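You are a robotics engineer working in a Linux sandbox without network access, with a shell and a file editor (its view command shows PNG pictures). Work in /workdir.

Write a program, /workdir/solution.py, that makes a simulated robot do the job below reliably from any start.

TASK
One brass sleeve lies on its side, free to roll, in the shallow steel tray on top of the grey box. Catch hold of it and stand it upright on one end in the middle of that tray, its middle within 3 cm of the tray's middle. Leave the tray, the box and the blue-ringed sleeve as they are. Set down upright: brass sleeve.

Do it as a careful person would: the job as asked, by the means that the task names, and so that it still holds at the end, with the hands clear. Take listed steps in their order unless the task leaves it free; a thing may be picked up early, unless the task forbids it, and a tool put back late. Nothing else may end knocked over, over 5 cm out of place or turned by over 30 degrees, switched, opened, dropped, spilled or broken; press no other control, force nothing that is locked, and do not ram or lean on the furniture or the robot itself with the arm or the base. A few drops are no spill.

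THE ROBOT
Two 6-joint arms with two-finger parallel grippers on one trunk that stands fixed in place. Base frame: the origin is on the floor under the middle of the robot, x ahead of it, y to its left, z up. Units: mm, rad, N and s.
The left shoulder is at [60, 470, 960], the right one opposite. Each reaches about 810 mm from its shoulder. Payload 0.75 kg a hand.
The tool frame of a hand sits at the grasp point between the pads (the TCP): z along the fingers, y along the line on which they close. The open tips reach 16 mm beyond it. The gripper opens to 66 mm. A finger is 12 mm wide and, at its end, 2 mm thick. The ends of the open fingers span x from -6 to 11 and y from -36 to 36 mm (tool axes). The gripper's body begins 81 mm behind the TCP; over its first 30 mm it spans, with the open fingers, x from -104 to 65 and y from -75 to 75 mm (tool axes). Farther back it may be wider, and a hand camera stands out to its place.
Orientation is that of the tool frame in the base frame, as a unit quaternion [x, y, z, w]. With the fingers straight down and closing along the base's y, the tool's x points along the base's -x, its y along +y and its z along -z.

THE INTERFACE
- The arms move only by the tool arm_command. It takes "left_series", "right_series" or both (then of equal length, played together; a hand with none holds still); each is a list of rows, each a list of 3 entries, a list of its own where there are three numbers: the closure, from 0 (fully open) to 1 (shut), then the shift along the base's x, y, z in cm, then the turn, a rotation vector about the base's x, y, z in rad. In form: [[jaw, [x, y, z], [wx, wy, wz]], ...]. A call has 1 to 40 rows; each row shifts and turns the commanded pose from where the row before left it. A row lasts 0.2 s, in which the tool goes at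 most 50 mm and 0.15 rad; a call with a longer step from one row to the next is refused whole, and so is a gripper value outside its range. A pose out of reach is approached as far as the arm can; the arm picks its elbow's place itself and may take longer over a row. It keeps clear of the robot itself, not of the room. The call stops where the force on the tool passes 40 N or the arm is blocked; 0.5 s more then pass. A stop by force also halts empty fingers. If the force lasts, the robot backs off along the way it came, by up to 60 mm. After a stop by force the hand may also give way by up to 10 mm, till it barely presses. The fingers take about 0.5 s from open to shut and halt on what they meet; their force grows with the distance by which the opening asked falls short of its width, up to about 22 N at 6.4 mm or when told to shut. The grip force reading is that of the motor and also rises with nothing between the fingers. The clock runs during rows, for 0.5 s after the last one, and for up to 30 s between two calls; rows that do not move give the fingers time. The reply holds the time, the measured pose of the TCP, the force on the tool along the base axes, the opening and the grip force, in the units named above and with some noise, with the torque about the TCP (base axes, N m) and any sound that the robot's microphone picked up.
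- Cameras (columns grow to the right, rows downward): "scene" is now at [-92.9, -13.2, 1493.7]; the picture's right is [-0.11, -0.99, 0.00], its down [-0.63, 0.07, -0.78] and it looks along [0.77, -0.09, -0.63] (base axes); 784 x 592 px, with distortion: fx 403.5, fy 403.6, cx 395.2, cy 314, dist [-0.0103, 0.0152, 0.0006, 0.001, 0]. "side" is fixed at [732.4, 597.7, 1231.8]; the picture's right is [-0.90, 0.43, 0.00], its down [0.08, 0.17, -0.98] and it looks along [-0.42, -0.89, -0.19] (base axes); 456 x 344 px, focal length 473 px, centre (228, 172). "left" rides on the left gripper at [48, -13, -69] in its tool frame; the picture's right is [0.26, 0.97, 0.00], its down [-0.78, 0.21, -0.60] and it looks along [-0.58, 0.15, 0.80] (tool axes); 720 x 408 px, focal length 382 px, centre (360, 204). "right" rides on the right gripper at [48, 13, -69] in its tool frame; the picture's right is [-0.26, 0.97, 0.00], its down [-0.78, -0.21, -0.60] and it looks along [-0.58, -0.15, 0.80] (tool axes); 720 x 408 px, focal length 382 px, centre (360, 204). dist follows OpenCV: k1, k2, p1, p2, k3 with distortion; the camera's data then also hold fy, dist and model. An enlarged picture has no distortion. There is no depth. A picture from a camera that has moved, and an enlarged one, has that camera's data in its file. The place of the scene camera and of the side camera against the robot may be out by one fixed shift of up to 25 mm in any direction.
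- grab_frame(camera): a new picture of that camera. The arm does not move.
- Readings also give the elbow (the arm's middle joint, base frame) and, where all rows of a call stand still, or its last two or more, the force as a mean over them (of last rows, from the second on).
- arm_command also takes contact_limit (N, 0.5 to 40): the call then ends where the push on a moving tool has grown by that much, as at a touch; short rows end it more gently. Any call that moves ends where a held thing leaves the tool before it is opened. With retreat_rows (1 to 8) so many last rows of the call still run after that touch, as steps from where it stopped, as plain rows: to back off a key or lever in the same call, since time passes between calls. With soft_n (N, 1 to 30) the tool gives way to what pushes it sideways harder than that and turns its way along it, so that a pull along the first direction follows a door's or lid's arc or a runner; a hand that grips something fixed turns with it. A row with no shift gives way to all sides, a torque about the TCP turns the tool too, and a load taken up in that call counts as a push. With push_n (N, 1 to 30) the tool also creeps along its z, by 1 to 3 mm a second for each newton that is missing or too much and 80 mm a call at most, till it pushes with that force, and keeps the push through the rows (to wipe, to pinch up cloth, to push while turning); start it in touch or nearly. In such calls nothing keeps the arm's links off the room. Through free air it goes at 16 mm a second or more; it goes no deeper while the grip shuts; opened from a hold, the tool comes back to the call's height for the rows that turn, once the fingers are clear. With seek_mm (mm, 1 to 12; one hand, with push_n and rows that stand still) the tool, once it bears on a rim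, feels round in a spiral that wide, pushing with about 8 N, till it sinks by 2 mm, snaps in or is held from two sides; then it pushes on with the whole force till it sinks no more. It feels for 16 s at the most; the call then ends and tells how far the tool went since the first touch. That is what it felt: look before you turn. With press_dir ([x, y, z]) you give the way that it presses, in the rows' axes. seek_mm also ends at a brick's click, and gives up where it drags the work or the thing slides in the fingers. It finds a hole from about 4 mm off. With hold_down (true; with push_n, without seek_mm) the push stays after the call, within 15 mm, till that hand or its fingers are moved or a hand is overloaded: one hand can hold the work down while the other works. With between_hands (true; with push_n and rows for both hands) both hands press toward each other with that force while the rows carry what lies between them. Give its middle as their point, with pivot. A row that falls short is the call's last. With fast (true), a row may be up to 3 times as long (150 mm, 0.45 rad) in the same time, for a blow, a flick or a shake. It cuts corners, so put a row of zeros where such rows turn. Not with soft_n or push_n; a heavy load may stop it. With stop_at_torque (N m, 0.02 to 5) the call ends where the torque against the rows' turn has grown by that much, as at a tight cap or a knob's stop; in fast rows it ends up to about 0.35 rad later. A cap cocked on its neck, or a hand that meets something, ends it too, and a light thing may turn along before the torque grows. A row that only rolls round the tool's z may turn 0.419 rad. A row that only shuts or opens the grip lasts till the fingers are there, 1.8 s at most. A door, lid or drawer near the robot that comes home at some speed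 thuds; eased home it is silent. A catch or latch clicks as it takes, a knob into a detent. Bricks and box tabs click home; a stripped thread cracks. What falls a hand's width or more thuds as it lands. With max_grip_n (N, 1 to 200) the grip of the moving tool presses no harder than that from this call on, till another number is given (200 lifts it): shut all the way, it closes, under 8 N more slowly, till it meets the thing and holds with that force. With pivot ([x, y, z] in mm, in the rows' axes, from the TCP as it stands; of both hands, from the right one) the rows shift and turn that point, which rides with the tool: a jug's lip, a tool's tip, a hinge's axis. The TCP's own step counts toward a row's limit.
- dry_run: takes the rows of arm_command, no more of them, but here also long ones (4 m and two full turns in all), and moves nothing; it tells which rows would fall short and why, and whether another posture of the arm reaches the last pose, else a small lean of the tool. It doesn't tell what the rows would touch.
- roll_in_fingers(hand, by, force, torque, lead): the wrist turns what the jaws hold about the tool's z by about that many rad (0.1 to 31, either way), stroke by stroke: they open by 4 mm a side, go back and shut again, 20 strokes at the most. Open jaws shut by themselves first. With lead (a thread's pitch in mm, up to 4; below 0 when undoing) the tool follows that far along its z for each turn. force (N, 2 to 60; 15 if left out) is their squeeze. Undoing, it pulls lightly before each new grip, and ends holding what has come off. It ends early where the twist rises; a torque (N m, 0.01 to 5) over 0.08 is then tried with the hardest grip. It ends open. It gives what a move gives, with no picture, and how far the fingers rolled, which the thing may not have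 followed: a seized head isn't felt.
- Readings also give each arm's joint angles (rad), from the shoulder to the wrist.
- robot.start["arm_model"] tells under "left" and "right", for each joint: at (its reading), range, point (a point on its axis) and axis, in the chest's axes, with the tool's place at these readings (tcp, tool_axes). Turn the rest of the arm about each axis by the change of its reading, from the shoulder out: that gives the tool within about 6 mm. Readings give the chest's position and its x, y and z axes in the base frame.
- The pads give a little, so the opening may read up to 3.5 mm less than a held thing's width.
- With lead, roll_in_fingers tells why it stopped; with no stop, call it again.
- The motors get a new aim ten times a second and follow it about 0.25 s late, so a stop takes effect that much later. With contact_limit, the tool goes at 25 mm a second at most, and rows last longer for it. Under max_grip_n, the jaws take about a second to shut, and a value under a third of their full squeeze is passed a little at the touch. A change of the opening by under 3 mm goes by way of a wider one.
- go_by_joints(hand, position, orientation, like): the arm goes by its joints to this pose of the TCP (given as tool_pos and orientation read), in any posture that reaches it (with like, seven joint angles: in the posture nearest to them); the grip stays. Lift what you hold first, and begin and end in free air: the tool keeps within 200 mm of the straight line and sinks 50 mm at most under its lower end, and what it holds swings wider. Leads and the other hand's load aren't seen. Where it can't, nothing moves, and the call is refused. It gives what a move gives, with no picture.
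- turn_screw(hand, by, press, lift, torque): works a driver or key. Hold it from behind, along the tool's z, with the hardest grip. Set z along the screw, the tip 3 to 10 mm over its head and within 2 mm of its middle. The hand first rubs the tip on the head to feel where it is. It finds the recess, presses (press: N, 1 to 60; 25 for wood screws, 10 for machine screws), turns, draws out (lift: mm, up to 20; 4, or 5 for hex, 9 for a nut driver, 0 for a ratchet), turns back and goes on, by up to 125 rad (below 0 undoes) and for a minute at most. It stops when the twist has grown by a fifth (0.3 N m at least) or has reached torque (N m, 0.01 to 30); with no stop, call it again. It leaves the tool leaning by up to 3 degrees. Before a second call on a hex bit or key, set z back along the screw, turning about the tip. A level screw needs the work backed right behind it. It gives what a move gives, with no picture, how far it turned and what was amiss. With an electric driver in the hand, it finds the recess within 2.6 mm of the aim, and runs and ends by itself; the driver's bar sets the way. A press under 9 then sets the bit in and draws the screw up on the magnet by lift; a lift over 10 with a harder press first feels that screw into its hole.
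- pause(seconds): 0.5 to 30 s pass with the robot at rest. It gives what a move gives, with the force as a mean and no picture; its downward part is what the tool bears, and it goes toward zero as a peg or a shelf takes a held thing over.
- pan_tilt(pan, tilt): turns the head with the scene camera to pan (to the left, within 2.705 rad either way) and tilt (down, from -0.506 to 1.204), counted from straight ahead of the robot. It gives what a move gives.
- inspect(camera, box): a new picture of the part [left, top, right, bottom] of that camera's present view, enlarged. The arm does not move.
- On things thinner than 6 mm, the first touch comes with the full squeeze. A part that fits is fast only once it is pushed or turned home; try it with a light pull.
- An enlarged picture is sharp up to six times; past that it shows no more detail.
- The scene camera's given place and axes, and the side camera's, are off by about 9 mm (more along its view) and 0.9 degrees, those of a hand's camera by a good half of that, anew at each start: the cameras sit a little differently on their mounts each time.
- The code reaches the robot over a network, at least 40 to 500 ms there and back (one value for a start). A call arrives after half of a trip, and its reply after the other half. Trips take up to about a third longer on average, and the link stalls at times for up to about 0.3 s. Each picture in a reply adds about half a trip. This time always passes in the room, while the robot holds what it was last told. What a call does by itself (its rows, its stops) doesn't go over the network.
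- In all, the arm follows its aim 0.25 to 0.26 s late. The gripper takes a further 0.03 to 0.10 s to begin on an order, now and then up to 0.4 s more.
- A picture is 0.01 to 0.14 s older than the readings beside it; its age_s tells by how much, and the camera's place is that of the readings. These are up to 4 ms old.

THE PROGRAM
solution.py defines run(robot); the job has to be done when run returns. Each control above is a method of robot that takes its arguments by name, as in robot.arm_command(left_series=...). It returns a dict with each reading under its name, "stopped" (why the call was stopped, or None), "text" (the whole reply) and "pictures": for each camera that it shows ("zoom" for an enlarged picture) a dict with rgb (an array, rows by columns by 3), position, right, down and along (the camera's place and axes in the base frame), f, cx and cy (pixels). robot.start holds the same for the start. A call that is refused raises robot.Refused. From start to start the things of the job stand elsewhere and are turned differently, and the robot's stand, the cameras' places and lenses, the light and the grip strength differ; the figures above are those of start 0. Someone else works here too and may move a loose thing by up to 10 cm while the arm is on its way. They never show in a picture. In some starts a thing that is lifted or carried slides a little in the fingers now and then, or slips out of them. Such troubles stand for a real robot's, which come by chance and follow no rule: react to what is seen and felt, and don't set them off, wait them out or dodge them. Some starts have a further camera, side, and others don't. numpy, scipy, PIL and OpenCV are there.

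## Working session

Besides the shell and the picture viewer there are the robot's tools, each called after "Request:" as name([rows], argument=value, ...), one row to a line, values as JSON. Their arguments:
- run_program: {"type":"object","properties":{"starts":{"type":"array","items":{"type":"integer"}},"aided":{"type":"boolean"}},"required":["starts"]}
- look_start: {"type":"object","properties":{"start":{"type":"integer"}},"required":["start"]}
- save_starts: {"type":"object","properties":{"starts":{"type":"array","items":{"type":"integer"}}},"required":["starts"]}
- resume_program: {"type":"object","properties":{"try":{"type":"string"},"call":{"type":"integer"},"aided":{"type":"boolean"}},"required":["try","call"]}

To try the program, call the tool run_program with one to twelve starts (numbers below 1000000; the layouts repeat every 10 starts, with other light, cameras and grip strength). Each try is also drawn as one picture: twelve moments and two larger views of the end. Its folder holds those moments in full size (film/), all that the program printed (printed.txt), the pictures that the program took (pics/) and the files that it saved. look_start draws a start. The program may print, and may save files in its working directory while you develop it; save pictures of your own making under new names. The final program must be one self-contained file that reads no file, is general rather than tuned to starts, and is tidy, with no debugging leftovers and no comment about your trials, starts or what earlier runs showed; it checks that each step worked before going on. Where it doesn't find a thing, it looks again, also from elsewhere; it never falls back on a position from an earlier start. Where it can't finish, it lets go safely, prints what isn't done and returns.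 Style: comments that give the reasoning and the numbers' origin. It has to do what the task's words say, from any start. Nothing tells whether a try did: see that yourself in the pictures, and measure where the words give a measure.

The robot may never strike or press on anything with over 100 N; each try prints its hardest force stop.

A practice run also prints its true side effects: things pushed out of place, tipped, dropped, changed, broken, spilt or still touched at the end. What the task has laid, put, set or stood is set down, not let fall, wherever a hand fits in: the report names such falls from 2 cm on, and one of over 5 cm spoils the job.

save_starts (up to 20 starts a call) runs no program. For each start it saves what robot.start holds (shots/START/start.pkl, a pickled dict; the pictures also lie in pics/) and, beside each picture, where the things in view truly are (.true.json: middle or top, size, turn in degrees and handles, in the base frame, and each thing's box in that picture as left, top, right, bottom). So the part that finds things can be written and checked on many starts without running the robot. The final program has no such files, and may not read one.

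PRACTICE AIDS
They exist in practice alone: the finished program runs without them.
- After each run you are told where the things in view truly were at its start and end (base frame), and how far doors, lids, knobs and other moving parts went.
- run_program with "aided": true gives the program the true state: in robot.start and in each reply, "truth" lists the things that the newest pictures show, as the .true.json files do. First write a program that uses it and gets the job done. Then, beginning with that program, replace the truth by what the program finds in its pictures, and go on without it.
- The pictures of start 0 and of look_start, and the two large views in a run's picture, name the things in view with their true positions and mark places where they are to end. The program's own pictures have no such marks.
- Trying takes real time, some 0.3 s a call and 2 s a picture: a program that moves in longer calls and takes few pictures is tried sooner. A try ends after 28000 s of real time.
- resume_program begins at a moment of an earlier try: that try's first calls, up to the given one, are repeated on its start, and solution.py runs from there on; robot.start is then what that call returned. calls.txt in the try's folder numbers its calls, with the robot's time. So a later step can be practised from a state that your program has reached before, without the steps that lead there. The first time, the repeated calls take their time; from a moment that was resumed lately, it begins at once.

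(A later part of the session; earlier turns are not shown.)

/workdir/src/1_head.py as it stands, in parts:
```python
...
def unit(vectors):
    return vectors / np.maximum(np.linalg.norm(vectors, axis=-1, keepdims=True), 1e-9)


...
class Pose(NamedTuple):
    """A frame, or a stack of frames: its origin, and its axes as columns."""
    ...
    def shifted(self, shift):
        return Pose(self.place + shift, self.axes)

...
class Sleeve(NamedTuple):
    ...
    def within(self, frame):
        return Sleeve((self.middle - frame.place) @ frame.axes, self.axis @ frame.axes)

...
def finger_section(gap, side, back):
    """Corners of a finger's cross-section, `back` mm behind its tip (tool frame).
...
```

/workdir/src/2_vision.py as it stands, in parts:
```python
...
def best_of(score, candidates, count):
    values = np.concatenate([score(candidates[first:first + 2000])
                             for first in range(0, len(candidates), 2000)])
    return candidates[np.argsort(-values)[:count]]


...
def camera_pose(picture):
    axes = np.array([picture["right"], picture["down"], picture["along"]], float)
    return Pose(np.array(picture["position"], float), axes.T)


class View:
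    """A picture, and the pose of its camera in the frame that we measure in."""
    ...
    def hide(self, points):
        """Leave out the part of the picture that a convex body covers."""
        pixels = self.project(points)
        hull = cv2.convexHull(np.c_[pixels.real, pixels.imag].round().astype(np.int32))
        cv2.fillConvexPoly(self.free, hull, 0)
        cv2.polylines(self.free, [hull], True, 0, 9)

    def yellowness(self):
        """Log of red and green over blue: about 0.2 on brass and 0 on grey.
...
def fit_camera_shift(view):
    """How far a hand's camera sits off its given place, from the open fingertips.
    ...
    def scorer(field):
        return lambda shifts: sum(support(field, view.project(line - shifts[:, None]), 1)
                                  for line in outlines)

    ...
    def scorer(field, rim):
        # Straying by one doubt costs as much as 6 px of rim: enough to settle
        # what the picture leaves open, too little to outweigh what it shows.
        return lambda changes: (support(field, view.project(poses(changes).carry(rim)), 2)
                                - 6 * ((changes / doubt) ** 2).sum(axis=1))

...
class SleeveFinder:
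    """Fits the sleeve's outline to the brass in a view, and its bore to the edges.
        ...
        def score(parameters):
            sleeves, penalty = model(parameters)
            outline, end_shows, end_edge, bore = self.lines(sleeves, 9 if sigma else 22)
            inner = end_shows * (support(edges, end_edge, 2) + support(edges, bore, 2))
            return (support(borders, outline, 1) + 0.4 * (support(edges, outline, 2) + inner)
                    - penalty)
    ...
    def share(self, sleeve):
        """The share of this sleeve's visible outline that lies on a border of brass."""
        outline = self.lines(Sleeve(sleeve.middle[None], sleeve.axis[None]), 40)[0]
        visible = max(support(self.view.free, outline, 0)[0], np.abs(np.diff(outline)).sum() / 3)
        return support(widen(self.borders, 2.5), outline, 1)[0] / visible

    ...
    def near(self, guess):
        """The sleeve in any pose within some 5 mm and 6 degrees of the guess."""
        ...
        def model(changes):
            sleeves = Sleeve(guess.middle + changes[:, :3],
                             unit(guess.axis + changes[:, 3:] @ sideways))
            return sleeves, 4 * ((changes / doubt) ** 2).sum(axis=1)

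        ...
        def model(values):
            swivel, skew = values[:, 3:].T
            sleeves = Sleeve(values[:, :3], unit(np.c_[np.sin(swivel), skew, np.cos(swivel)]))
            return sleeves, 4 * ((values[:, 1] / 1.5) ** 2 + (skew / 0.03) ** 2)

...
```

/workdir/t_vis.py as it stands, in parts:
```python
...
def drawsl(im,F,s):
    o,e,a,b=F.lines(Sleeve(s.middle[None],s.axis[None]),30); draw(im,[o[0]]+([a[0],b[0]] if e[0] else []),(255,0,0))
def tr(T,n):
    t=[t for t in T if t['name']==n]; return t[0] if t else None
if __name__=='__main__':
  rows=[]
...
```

```bash
cd /workdir && ls runs/005_start1 runs/005_start1/pics runs/005_start1/film; cat runs/005_start1/printed.txt | cut -c1-330 | head -60; nproc; free -g
```

```text
runs/005_start1:
calls.txt
film
film.png
log.pkl
pics
printed.txt
solution.py

runs/005_start1/film:
00_0s.png
01_5s.png
02_11s.png
03_17s.png
04_24s.png
05_30s.png
06_35s.png
07_41s.png
08_47s.png
09_53s.png
10_60s.png
11_64s.png

runs/005_start1/pics:
000_left.json
000_left.png
000_right.json
000_right.png
000_scene.json
000_scene.png
000_side.json
000_side.png
004_scene.json
004_scene.png
005_zoom.json
005_zoom.png
006_zoom.json
006_zoom.png
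013_left.json
013_left.png
015_left.json
015_left.png
017_left.json
017_left.png
020_left.json
020_left.png
023_left.json
023_left.png
030_left.json
030_left.png
031_zoom.json
031_zoom.png
032_zoom.json
032_zoom.png
048_left.json
048_left.png
050_left.json
050_left.png
053_left.json
053_left.png
055_zoom.json
055_zoom.png
056_zoom.json
056_zoom.png
 t 1.6 cmd [ 270.  290. 1140.] err [ 0.3 -4.   1.7] [-0.1  0.   0. ] F [8.8, -8.2, 7.3] None T [-0.17, -0.27, 0.04] open 66.1 0.1 [0.721, -0.223, 0.0, 1.539, -0.002, 1.838, 0.717] None [([434.0, 0.0, 1010.0], -90.0, 90)] []
 t 3.4 cmd [ 270. -290. 1140.] err [ 4.4  5.8 -0.5] [0.1 0.3 0.1] F [10.2, 9.0, 7.5] None T [0.25, -0.14, -0.01] open 66.1 0.0 [0.714, -0.211, 0.0, 1.534, 0.002, 1.831, 0.714] None [([434.0, 0.0, 1010.0], -90.0, 90)] []
pitch t 7.8 cmd [ 380.  230. 1130.] err [-2.1 -0.4  1.1] [-0.2  0.6 -0.1] F [3.9, -4.8, 6.6] None T [0.09, 0.18, 0.13] open 66.1 0.1 [0.887, -0.267, 0.0, 1.824, -0.593, 1.004, 1.133] None [([434.0, 0.0, 1010.0], -90.0, 90)] []
roll t 11.0 cmd [ 380.  230. 1130.] err [-1.1  1.5  1.6] [ 0.1  1.5 -0.6] F [-6.4, 5.4, -7.2] None T [-0.01, -0.13, -0.06] open 66.1 0.0 [0.871, -0.267, 0.0, 1.815, -0.565, 1.009, -0.473] None [([434.0, 0.0, 1010.0], -90.0, 90)] []
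roll t 14.2 cmd [ 380.  230. 1130.] err [-1.1  2.1  2. ] [1.1 1.4 1. ] F [-2.3, 3.7, -1.1] None T [0.08, 0.23, 0.15] open 66.1 0.0 [0.887, -0.255, 0.0, 1.801, -0.597, 1.045, -2.011] None [([434.0, 0.0, 1010.0], -90.0, 90)] []
off 9
pre0 t 17.3 cmd [ 401.1   -2.1 1082. ] err [ 0.6  4.5 -0.6] [1.6 1.2 0.7] F [-8.0, 19.8, -7.2] None T [-0.15, -0.16, -0.12] open 66.1 0.1 [1.152, 0.487, 0.0, 1.004, -0.696, 1.251, -1.826] None [([434.0, 0.0, 1010.0], -90.0, 90)] []
pre20 t 19.1 cmd [ 416.4   -4.5 1054.6] err [-2.9  0.5  3.1] [1.2 1.1 0.6] F [0.6, -3.0, 5.8] None T [0.19, 0.24, 0.19] open 66.1 0.1 [1.133, 0.522, 0.0, 1.026, -0.702, 1.189, -1.799] None [([434.0, 0.0, 1010.0], -90.0, 90)] []
down0 t 21.7 cmd [ 427.9   -0.5 1010.9] err [-2.3  1.7  1.7] [1.2 1.1 0.6] F [0.4, -3.0, 5.6] None T [0.2, 0.21, 0.23] open 66.1 0.0 [1.108, 0.534, 0.0, 1.155, -0.738, 1.065, -1.717] None [([435.0, -1.0, 1010.0], -91.0, 90)] []
shut t 23.5 cmd [ 427.9   -0.5 1010.9] err [-1.8  1.8  0.9] [1.3 0.9 0.5] F [-2.2, 0.6, 4.4] [0.34, -3.7, 6.39] T [0.0, -0.15, -0.01] open 54.2 33.3 [1.108, 0.534, 0.0, 1.159, -0.745, 1.061, -1.716] None [([435.0, -2.0, 1010.0], -91.0, 90)] []
lift0 t 26.1 cmd [ 426.8   -1.8 1053.1] err [ -0.8   1.6 -12.1] [2.2 2.3 0.7] F [-11.2, 22.3, -12.5] None T [-0.15, -0.17, -0.19] open 54.2 33.0 [1.105, 0.55, 0.0, 1.023, -0.682, 1.173, -1.82] None [([435.0, -3.0, 1039.0], -90.0, 90)] []
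lift1 t 27.4 cmd [ 425.8   -1.6 1066.1] err [ -0.6   0.6 -12.1] [2.2 2.3 0.7] F [-11.1, 24.7, -13.6] None T [-0.15, -0.2, -0.17] open 54.2 32.7 [1.108, 0.553, 0.0, 0.974, -0.672, 1.211, -1.85] None [([434.0, -4.0, 1052.0], -90.0, 90)] []
turn0 t 29.6 cmd [ 440.3    0.9 1066.3] err [  1.7  -3.7 -38.2] [4.3 3.9 0. ] F [14.4, -27.3, -1.4] None T [0.31, 0.1, 0.15] open 54.2 33.1 [1.044, 0.539, 0.0, 1.063, -0.562, 1.044, -1.325] None [([450.0, -3.0, 1024.0], -67.0, 78)] []
turn0 t 31.5 cmd [ 452.6    6.6 1092.8] err [  1.1  -3.  -42.2] [ 4.2  4.2 -0.6] F [9.7, -15.6, -5.9] None T [0.32, 0.15, 0.14] open 54.2 33.0 [0.972, 0.489, 0.0, 1.065, -0.384, 0.981, -0.89] None [([460.0, 4.0, 1044.0], -31.0, 56)] []
turn0 t 33.5 cmd [ 467.8    7.5 1096.9] err [  2.2  -2.3 -36.1] [ 3.4  3.6 -1. ] F [6.6, -10.3, -5.3] None T [0.06, -0.05, 0.02] open 54.2 32.5 [0.894, 0.487, 0.0, 1.03, -0.178, 0.939, -0.464] None [([473.0, 5.0, 1052.0], 7.0, 30)] []
turn0 t 35.5 cmd [ 481.4    8.2 1091.1] err [ -0.8  -0.2 -17.9] [ 1.3  2.1 -1.2] F [-5.0, 4.1, -6.4] None T [0.1, 0.04, -0.02] open 54.2 32.5 [0.824, 0.489, 0.0, 0.997, 0.033, 0.932, -0.035] None [([480.0, 5.0, 1063.0], 32.0, 3)] []
lower t 37.9 cmd [ 481.4    8.2 1086.1] err [ -0.   -0.7 -14.3] [ 1.1  2.  -1.1] F [5.7, -6.3, 0.6] [5.29, -6.66, 2.05] T [0.28, 0.27, -0.02] open 54.2 33.3 [0.824, 0.489, 0.0, 1.004, 0.033, 0.92, -0.031] None [([481.0, 4.0, 1061.0], 32.0, 3)] []
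lower t 39.4 cmd [ 481.4    8.2 1081.1] err [  0.1  -0.2 -17.3] [ 1.2  2.2 -1. ] F [5.7, -5.7, -1.2] [5.89, -6.88, 0.55] T [0.28, 0.24, -0.01] open 54.2 33.3 [0.822, 0.489, 0.0, 1.028, 0.033, 0.902, -0.031] None [([481.0, 5.0, 1053.0], 32.0, 3)] []
lower t 40.9 cmd [ 481.4    8.2 1076.1] err [  0.4  -0.3 -17.9] [ 1.4  2.3 -1. ] F [7.0, -7.9, 1.1] [7.23, -8.22, 1.35] T [0.3, 0.27, 0.0] open 54.2 32.5 [0.822, 0.489, 0.0, 1.045, 0.033, 0.883, -0.031] None [([482.0, 5.0, 1048.0], 32.0, 3)] []
lower t 42.4 cmd [ 481.4    8.2 1071.1] err [  0.5  -0.2 -19.7] [ 1.4  2.2 -0.9] F [8.3, -9.0, 1.4] [8.05, -9.32, 1.16] T [0.34, 0.22, -0.02] open 54.2 33.2 [0.822, 0.489, 0.0, 1.068, 0.033, 0.862, -0.033] None [([482.0, 5.0, 1041.0], 33.0, 4)] []
lower t 43.9 cmd [ 481.4    8.2 1066.1] err [  0.4   0.2 -20.5] [ 1.4  2.3 -0.9] F [8.3, -8.8, 0.6] [8.11, -9.3, 0.99] T [0.37, 0.22, 0.01] open 54.2 32.6 [0.822, 0.489, 0.0, 1.087, 0.035, 0.845, -0.033] None [([482.0, 5.0, 1035.0], 33.0, 4)] []
lower t 45.4 cmd [ 481.4    8.2 1061.1] err [  0.5  -0.2 -19.3] [ 1.4  2.2 -0.9] F [8.2, -8.3, 1.3] [8.37, -8.84, 0.69] T [0.32, 0.24, -0.02] open 54.2 33.3 [0.822, 0.489, 0.0, 1.1, 0.035, 0.829, -0.033] None [([482.0, 5.0, 1031.0], 33.0, 3)] []
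lower t 46.9 cmd [ 481.4    8.2 1056.1] err [  0.3   0.2 -20.1] [ 1.4  2.3 -0.9] F [8.5, -8.4, -0.1] [7.79, -8.78, 0.72] T [0.28, 0.26, -0.01] open 53.9 32.8 [0.822, 0.489, 0.0, 1.119, 0.035, 0.812, -0.033] None [([481.0, 5.0, 1022.0], 36.0, 3)] []
lower t 48.4 cmd [ 481.4    8.2 1051.1] err [  0.3   0.1 -19.1] [ 1.4  2.3 -0.8] F [7.6, -8.2, 1.2] [7.54, -8.6, 0.8] T [0.3, 0.26, 0.01] open 53.9 32.7 [0.822, 0.489, 0.0, 1.133, 0.035, 0.796, -0.033] None [([481.0, 5.0, 1018.0], 36.0, 3)] []
lower t 49.9 cmd [ 481.4    8.2 1046.1] err [  0.9  -1.5 -16.1] [ 0.9  1.7 -1.1] F [14.6, -16.4, 4.8] [14.46, -15.53, 5.72] T [0.39, 0.14, 0.01] open 53.4 30.6 [0.824, 0.489, 0.0, 1.147, 0.035, 0.771, -0.038] None [([481.0, 4.0, 1017.0], 38.0, 0)] []
lower t 51.4 cmd [ 481.4    8.2 1041.1] err [  0.8  -1.4 -11.2] [ 0.4  1.  -1.2] F [13.9, -17.1, 5.5] [14.75, -17.51, 7.27] T [0.43, 0.08, -0.03] open 53.4 30.8 [0.824, 0.482, 0.0, 1.162, 0.037, 0.749, -0.044] None [([481.0, 4.0, 1017.0], 38.0, 0)] []
lower t 52.9 cmd [ 481.4    8.2 1036.1] err [ 0.7 -1.4 -6.3] [ 0.2  0.7 -1.4] F [13.8, -15.6, 8.1] [13.64, -16.15, 8.53] T [0.43, 0.02, -0.03] open 53.4 31.1 [0.824, 0.476, 0.0, 1.175, 0.037, 0.735, -0.045] None [([481.0, 4.0, 1017.0], 38.0, 0)] []
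lower t 54.4 cmd [ 481.4    8.2 1031.1] err [ 0.7 -1.3 -1.4] [-0.2  0.2 -1.3] F [12.8, -14.9, 10.3] [13.16, -15.44, 10.06] T [0.48, 0.02, -0.05] open 53.4 31.0 [0.824, 0.471, 0.0, 1.189, 0.037, 0.716, -0.047] None [([481.0, 4.0, 1017.0], 38.0, 0)] []
open t 57.0 cmd [ 481.4    8.2 1031.1] err [ 0.2 -1.6 -1.3] [-0.4  0.4 -1.3] F [4.6, -5.1, 3.1] [2.09, -3.03, 1.42] T [0.31, 0.17, -0.01] open 66.1 0.1 [0.824, 0.471, 0.0, 1.19, 0.042, 0.716, -0.047] None [([481.0, 5.0, 1017.0], 38.0, 0)] []
back t 60.1 cmd [ 443.9   49.2 1108.6] err [  3.6  -4.4 -16.4] [ 0.7  1.8 -1.1] F [14.5, -14.5, 4.9] None T [-0.21, -0.19, 0.03] open 66.1 0.0 [0.822, 0.284, 0.0, 1.257, 0.038, 0.864, -0.037] None [([481.0, 5.0, 1017.0], 38.0, 0)] []
away t 62.9 cmd [ 330.  290. 1130.] err [1.4 0.  1.1] [-0.3  1.1 -1. ] F [8.2, -5.5, 5.5] None T [-0.05, -0.25, 0.11] open 66.1 0.2 [0.393, -0.534, 0.0, 2.014, 0.384, 0.995, -0.548] None [([481.0, 5.0, 1017.0], 38.0, 0)] []
                                                                                                                                                                                                                                                                                                                                          
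2
               total        used        free      shared  buff/cache   available
Mem:               3           0           3           0           0           3
Swap:              0           0           0
```

View /workdir/start0/pics/000_scene.png

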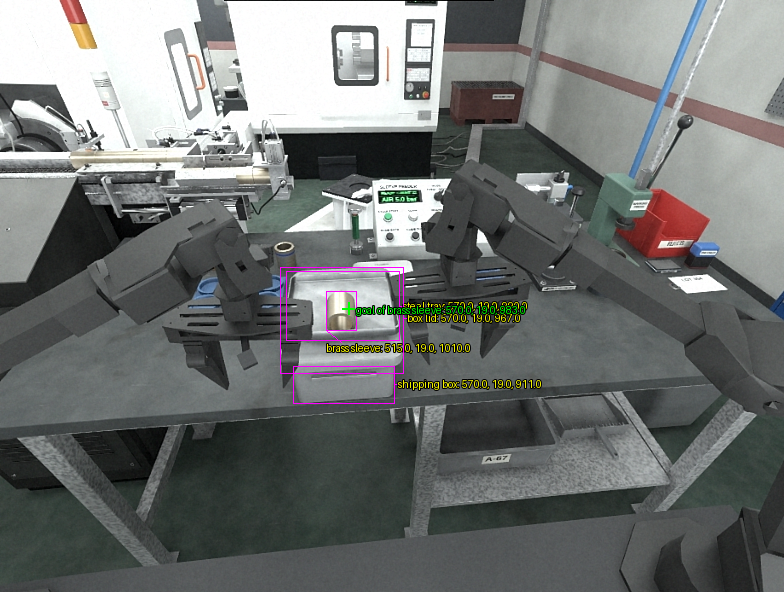

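View /workdir/pics/m11.png

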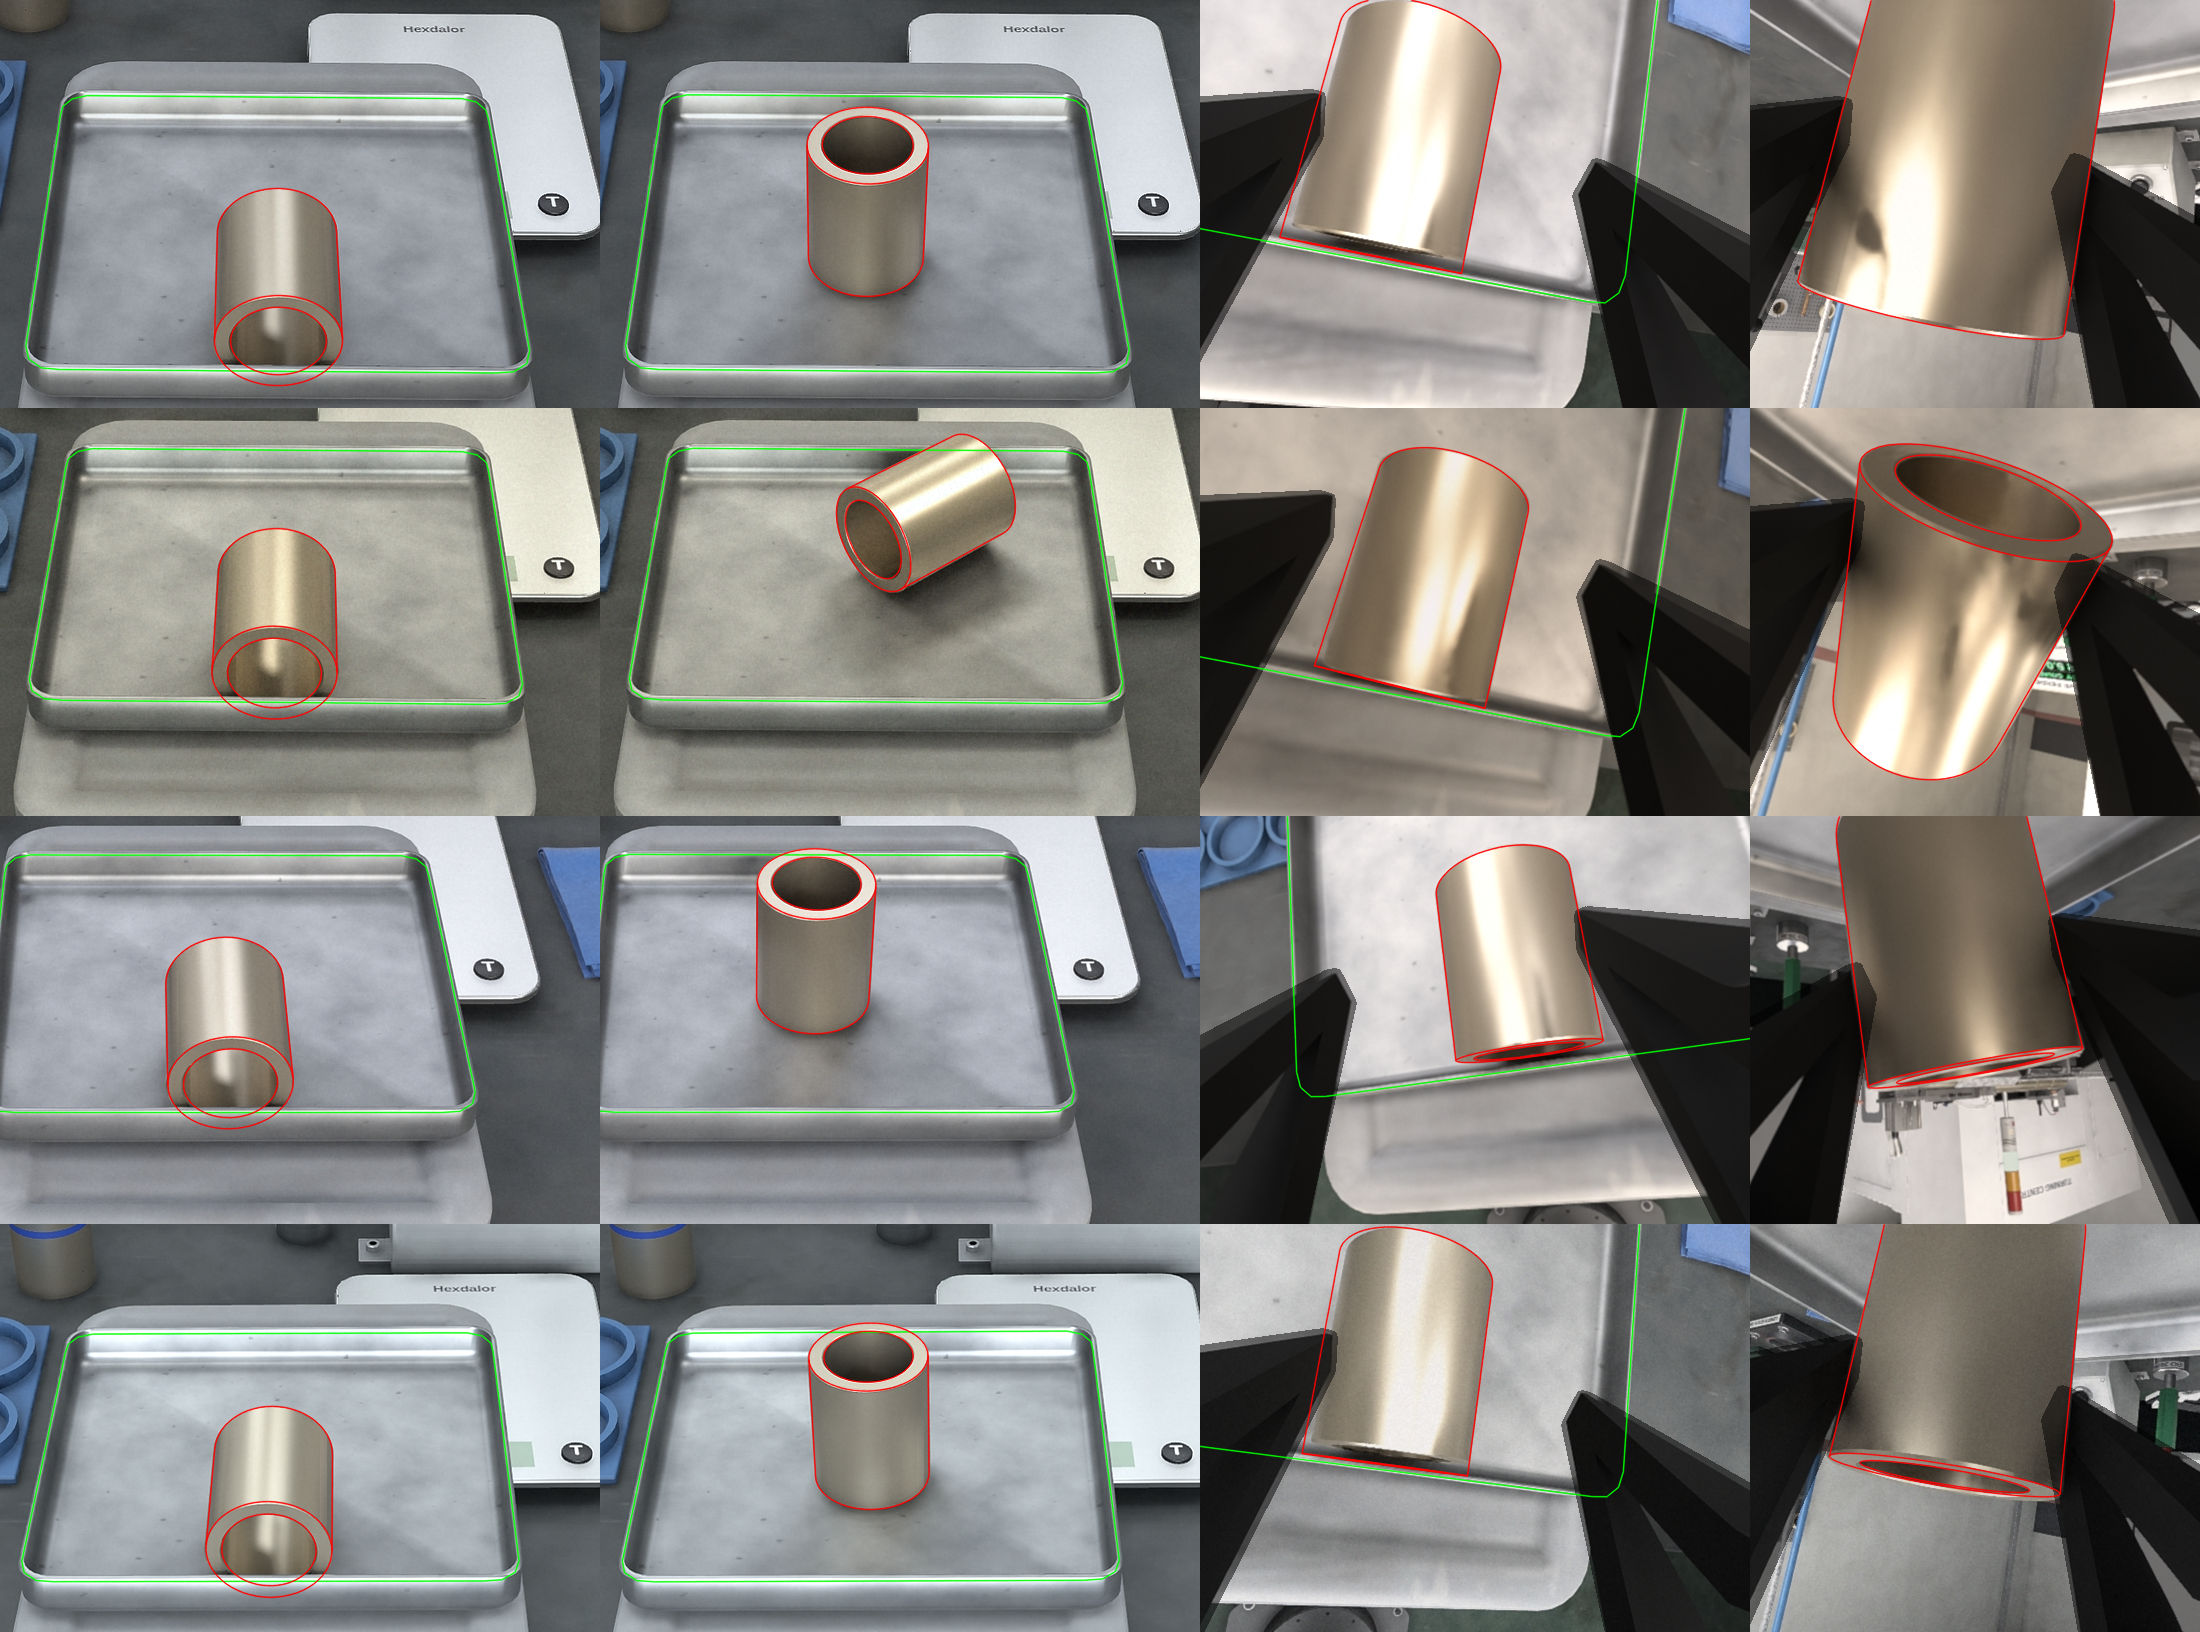

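```bash
cd /workdir && cat > t_near.py <<'EOF'
import pickle,time,sys
exec(open('t_vis.py').read().split("if __name__")[0])
cases=[]
for i in range(8):
    L={x[0]:x for x in pickle.load(open(f'runs/005_start{i}/log.pkl','rb'))}
    st=pickle.load(open(f'shots/{i}/start.pkl','rb'));side='right' if i==3 else 'left'
    tool0=Pose(np.array(st[side+'_tool_pos']),Rotation.from_quat(st[side+'_orientation']).as_matrix());c=camera_pose(st['pictures'][side])
    mount=Pose((c.place-tool0.place)@tool0.axes,tool0.axes.T@c.axes)
    sh,q=fit_camera_shift(View(L['pre'][1],mount))
    for tag in('pre','pre2','down','shut','lift','top','set','open'):
        _,p,T,r=L[tag];c=camera_pose(p);R=c.axes@mount.axes.T;tool=Pose(c.place-R@mount.place,R)
        ts=tr(T,'brass sleeve');y=np.radians(ts['yaw']+90);t=np.radians(ts['tilt'])
        s=Sleeve(np.array(ts['centre'],float),np.array([np.cos(y)*np.sin(t),np.sin(y)*np.sin(t),np.cos(t)])).within(tool)
        cases.append((i,tag,p,tuple(mount.shifted(sh)),r[side+'_opening'],tuple(s),tuple(tool)))
pickle.dump(cases,open('near_cases.pkl','wb'))
EOF
python t_near.py && cat > t_near2.py <<'EOF'
import pickle,time,sys
exec(open('t_vis.py').read().split("if __name__")[0])
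cases=pickle.load(open('near_cases.pkl','rb'))
def make(keep,gain,frac):
  def climb(score, starts, spread, rounds=14, brood=60):
    random = np.random.default_rng(0)
    middles = np.array(starts, float)
    count, size = middles.shape
    shapes = np.tile(np.diag(np.square(spread)), (count, 1, 1))
    for _ in range(rounds):
        steps = random.standard_normal((count, brood, size))
        steps = steps @ np.linalg.cholesky(shapes).swapaxes(1, 2)
        values = score((middles[:, None] + steps).reshape(-1, size)).reshape(count, brood)
        best = np.take_along_axis(steps, np.argsort(-values)[:, :brood // frac, None], axis=1)
        shapes = keep * shapes + gain * best.swapaxes(1, 2) @ best / best.shape[1]
        middles += best.mean(axis=1)
    return best_of(score, middles, count)
  return climb
def mkfit(stages):
    def fit(self, model, trials, spread):
        distance = np.linalg.norm(model(trials)[0].middle.mean(axis=0) - self.view.camera.place)
        px=self.view.focal/distance;found=trials
        for k,(mm,n,sp,rounds,brood) in enumerate(stages):
            sc=self.scorer(model,max(2.0,mm*px) if mm else None)
            found=climb(sc,best_of(sc,found,n),np.array(spread)*sp,rounds,brood)
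        s=model(found[:1])[0]
        return Sleeve(s.middle[0],s.axis[0]),sc(found[:1])[0]
    return fit
V={'old':(make(.45,.55,6),[(2.5,8,1,8,42),(0,4,.5,16,60)]),
   'mid':(make(.45,.55,6),[(2.5,6,1,10,48),(.8,3,.6,14,60),(0,2,.3,16,60)]),
   'mid+':(make(.55,.6,5),[(2.5,6,1,10,48),(.8,3,.6,14,60),(0,2,.3,20,60)]),
   'big':(make(.5,.55,6),[(2.5,4,1,10,96),(.8,2,.8,14,150),(0,2,.4,16,120)])}
rng=np.random.default_rng(1);tot={k:[] for k in V};tt={k:0 for k in V}
for i,tag,p,m,g,s,tool in cases:
    if tag not in('pre','pre2','down'):continue
    v=View(p,Pose(*m))
    for sd in(1,-1): v.hide(np.r_[finger_section(g,sd,0),finger_section(g,sd,70)])
    F=SleeveFinder(v);sc=F.scorer(lambda s:(s,0));out={}
    G=[Sleeve(s[0]+rng.normal(size=3)*2,unit(s[1]+rng.normal(size=3)*.03)) for _ in range(3)]
    for k,(c,st) in V.items():
        climb=c;SleeveFinder.fit=mkfit(st);t0=time.time();r=[F.near(x) for x in G];tt[k]+=time.time()-t0
        out[k]=([sc(Sleeve(x.middle[None],x.axis[None]))[0] for x in r],r)
    best,bs=max(((a,b) for k in out for a,b in zip(*out[k])),key=lambda x:x[0])
    for k in V: tot[k]+=[np.linalg.norm(x.middle-bs.middle) for x in out[k][1]]
    print(i,tag,'best %.0f share %.2f'%(best,F.share(bs)),tool[1]@(bs.middle-s[0]),{k:np.round(tot[k][-3:],1).tolist() for k in V})
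print({k:(np.mean(tot[k]).round(2),np.max(tot[k]).round(1),round(tt[k]/72,2)) for k in V})
EOF
python t_near2.py; python - <<'EOF'
import pickle,numpy as np
np.set_printoptions(precision=3,suppress=True,linewidth=200)
s=pickle.load(open('/workdir/shots/0/start.pkl','rb'))
for side in('left','right'):
  for k,v in s['arm_model'][side].items(): print(side,k,np.array(v).tolist())
print(s.keys())
EOF
```

```text
0 pre best 524 share 0.58 [-5.2 -3.3 -6.2] {'old': [0.0, 0.0, 0.0], 'mid': [0.0, 0.0, 0.0], 'mid+': [0.0, 0.0, 0.0], 'big': [0.0, 0.0, 0.0]}
0 pre2 best 562 share 0.46 [-5.3 -2.  -5.1] {'old': [3.3, 4.9, 0.0], 'mid': [4.9, 4.9, 4.9], 'mid+': [4.9, 4.9, 5.0], 'big': [4.9, 4.9, 4.9]}
0 down best 737 share 0.61 [-3.5  1.  -5. ] {'old': [0.0, 0.0, 0.0], 'mid': [0.0, 0.0, 0.0], 'mid+': [0.0, 0.0, 0.0], 'big': [0.0, 0.0, 0.0]}
1 pre best 535 share 0.65 [-0.8  3.  -3.5] {'old': [0.0, 0.0, 0.0], 'mid': [0.0, 0.0, 0.0], 'mid+': [0.0, 0.0, 0.0], 'big': [0.0, 0.0, 0.0]}
1 pre2 best 564 share 0.56 [-0.8  2.8 -3.1] {'old': [6.6, 6.6, 6.6], 'mid': [6.6, 6.7, 6.7], 'mid+': [6.6, 3.5, 6.7], 'big': [0.0, 0.0, 0.0]}
1 down best 688 share 0.61 [-0.5  2.6 -2.1] {'old': [0.0, 0.0, 0.0], 'mid': [0.0, 0.0, 0.0], 'mid+': [0.0, 0.0, 0.0], 'big': [0.0, 5.2, 0.0]}
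2 pre best 467 share 0.43 [-9.9 -4.   4.9] {'old': [3.3, 3.3, 0.0], 'mid': [3.3, 3.3, 3.3], 'mid+': [3.3, 3.3, 3.3], 'big': [3.3, 3.3, 3.3]}
2 pre2 best 500 share 0.55 [-6.7 -6.4 -0.4] {'old': [3.6, 0.0, 0.0], 'mid': [3.6, 3.7, 0.0], 'mid+': [3.6, 3.6, 0.0], 'big': [3.6, 3.6, 0.0]}
2 down best 537 share 0.54 [-7.5 -6.7 -1.3] {'old': [0.0, 0.0, 0.0], 'mid': [0.0, 0.0, 0.0], 'mid+': [0.0, 0.0, 0.0], 'big': [0.0, 0.0, 0.0]}
3 pre best 459 share 0.66 [ -7.   -1.8 -11.8] {'old': [0.1, 0.0, 0.0], 'mid': [0.0, 0.0, 0.0], 'mid+': [0.1, 0.1, 0.0], 'big': [0.0, 0.0, 0.0]}
3 pre2 best 497 share 0.64 [ -5.4  -3.3 -11.1] {'old': [1.7, 0.0, 0.0], 'mid': [0.1, 0.0, 0.0], 'mid+': [0.0, 0.1, 0.0], 'big': [0.0, 0.0, 0.0]}
3 down best 534 share 0.42 [-7.1 -8.1 -9.6] {'old': [0.0, 0.0, 0.0], 'mid': [0.0, 0.0, 0.0], 'mid+': [0.0, 0.0, 0.0], 'big': [0.0, 0.0, 0.0]}
4 pre best 517 share 0.60 [-0.4  5.3 -6.2] {'old': [0.0, 0.0, 0.0], 'mid': [0.0, 0.0, 0.0], 'mid+': [0.0, 0.0, 0.0], 'big': [0.0, 0.0, 0.0]}
4 pre2 best 539 share 0.54 [-0.   4.7 -5.6] {'old': [7.1, 0.0, 3.5], 'mid': [3.5, 3.5, 3.5], 'mid+': [0.0, 3.5, 3.5], 'big': [0.0, 0.0, 0.0]}
4 down best 505 share 0.38 [-3.4  4.6 -6.5] {'old': [1.8, 0.1, 0.0], 'mid': [0.0, 0.0, 0.0], 'mid+': [0.1, 0.0, 0.1], 'big': [0.4, 0.0, 0.2]}
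5 pre best 451 share 0.58 [ 2.2  4.9 -3.4] {'old': [0.0, 0.0, 0.0], 'mid': [0.0, 0.0, 0.0], 'mid+': [0.0, 0.0, 0.0], 'big': [0.0, 0.0, 0.0]}
5 pre2 best 497 share 0.54 [ 1.4  3.8 -3.5] {'old': [7.0, 7.1, 7.0], 'mid': [7.1, 7.1, 7.0], 'mid+': [7.0, 3.8, 7.1], 'big': [0.0, 0.0, 0.0]}
5 down best 492 share 0.40 [-1.9  3.2 -2.7] {'old': [0.0, 0.0, 0.0], 'mid': [0.0, 0.0, 0.0], 'mid+': [0.0, 0.0, 0.0], 'big': [0.0, 0.0, 0.0]}
6 pre best 486 share 0.60 [ 3.9  2.1 -1.9] {'old': [0.0, 0.0, 0.0], 'mid': [0.0, 0.0, 0.0], 'mid+': [0.0, 0.0, 0.0], 'big': [0.0, 0.0, 0.0]}
6 pre2 best 492 share 0.47 [-0.3  3.1  2.5] {'old': [0.0, 0.0, 0.0], 'mid': [0.1, 1.8, 0.0], 'mid+': [1.8, 1.8, 1.8], 'big': [1.8, 1.8, 1.8]}
6 down best 564 share 0.57 [ 1.5 -2.1 -2.2] {'old': [0.0, 0.0, 0.0], 'mid': [0.0, 0.0, 0.0], 'mid+': [0.0, 0.0, 0.0], 'big': [0.0, 0.0, 0.0]}
7 pre best 476 share 0.56 [7.3 3.7 1.5] {'old': [0.0, 0.0, 0.0], 'mid': [0.1, 0.1, 0.1], 'mid+': [0.0, 0.1, 0.0], 'big': [0.0, 0.0, 0.0]}
7 pre2 best 501 share 0.50 [4.1 2.6 2.5] {'old': [1.9, 2.0, 2.0], 'mid': [0.0, 0.0, 0.0], 'mid+': [0.0, 0.1, 0.0], 'big': [0.0, 0.0, 0.0]}
7 down best 580 share 0.60 [ 3.  -2.5  0.2] {'old': [0.0, 0.0, 0.0], 'mid': [0.0, 0.0, 0.0], 'mid+': [0.0, 0.0, 0.0], 'big': [0.0, 0.0, 0.0]}
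{'old': (np.float64(1.12), np.float64(7.1), 0.18), 'mid': (np.float64(1.2), np.float64(7.1), 0.19), 'mid+': (np.float64(1.12), np.float64(7.1), 0.2), 'big': (np.float64(0.61), np.float64(5.2), 0.25)}
left at [1.04353, 0.2152, 0.0, 1.10567, 0.00105, 1.83329, 1.04196]
left range [[-3.05433, 3.05433], [-1.81514, 1.22173], [0.0, 0.0], [0.03491, 3.10669], [-3.05433, 3.05433], [-1.8326, 2.19911], [-3.05433, 3.05433]]
left point [[60.0, 470.0, -48.0], [60.0, 470.0, 0.0], [60.0, 470.0, 0.0], [121.5, 364.4, 280.4], [219.0, 196.9, 329.8], [267.7, 113.2, 354.6], [267.0, 114.2, 249.8]]
left axis [[0.0, 0.0, -1.0], [0.8642, 0.5031, 0.0], [0.0, 0.0, 0.0], [0.8642, 0.5031, 0.0], [-0.4875, 0.8374, -0.2474], [0.8643, 0.5029, -0.001], [0.0072, -0.0104, 0.9999]]
left slides [False, False, False, False, False, False, False]
left tcp [266.4, 115.2, 154.8]
left tool_axes [[-1.0, 0.0011, 0.0064], [0.0011, 0.9999, 0.0104], [-0.0064, 0.0104, -0.9999]]
right at [1.04301, 0.22811, 0.0, 0.9917, 0.00035, 1.93382, 1.04004]
right range [[-3.05433, 3.05433], [-1.81514, 1.22173], [0.0, 0.0], [0.03491, 3.10669], [-3.05433, 3.05433], [-1.8326, 2.19911], [-3.05433, 3.05433]]
right point [[60.0, -470.0, -48.1], [60.0, -470.0, 0.0], [60.0, -470.0, 0.0], [123.4, -361.3, 278.8], [218.0, -199.0, 347.5], [265.3, -117.9, 381.9], [264.6, -119.0, 277.2]]
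right axis [[0.0, 0.0, 1.0], [-0.8639, 0.5037, 0.0], [0.0, 0.0, 0.0], [-0.8639, 0.5037, 0.0], [0.473, 0.8112, 0.3438], [-0.864, 0.5036, 0.0004], [-0.0064, -0.0102, -0.9999]]
right slides [False, False, False, False, False, False, False]
right tcp [264.1, -120.0, 182.2]
right tool_axes [[-1.0, -0.0022, 0.0056], [-0.0022, 0.9999, -0.0102], [-0.0056, -0.0102, -0.9999]]
dict_keys(['stopped', 'text', 'time', 'left_tool_pos', 'left_orientation', 'left_ft_force', 'left_wrist_torque', 'left_opening', 'left_grip_force', 'left_joint angles', 'left_elbow', 'right_tool_pos', 'right_orientation', 'right_ft_force', 'right_wrist_torque', 'right_opening', 'right_grip_force', 'right_joint angles', 'right_elbow', 'chest position', 'chest axes', 'head pan, tilt', 'pictures', 'arm_model'])
```

```bash
cd /workdir && cat > t_near3.py <<'EOF'
import pickle,time,sys
exec(open('t_vis.py').read().split("if __name")[0])
cases=pickle.load(open('near_cases.pkl','rb'))
rng=np.random.default_rng(1);rows=[]
for i,tag,p,m,g,s,tool in cases:
    if (i,tag) not in((0,'pre2'),(2,'pre'),(4,'down'),(6,'pre2')):continue
    v=View(p,Pose(*m))
    for sd in(1,-1): v.hide(np.r_[finger_section(g,sd,0),finger_section(g,sd,70)])
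    F=SleeveFinder(v);sc=F.scorer(lambda s:(s,0))
    r=[F.near(Sleeve(s[0]+rng.normal(size=3)*3,unit(s[1]+rng.normal(size=3)*.03))) for _ in range(12)]
    b=max(r,key=lambda x:sc(Sleeve(x.middle[None],x.axis[None]))[0])
    im=p['rgb'].copy();drawsl(im,F,b)
    gr=lambda a:np.repeat(np.clip(a*255,0,255).astype(np.uint8)[...,None],3,2)
    rows.append(np.hstack([x[:,130:600] for x in(im,gr(v.yellowness()*2+.2),gr(abs(F.borders)),gr(abs(F.edges)))]))
cv2.imwrite('pics/m12.png',np.vstack(rows)[...,::-1])
EOF
python t_near3.py
```

```text
(no output)
```

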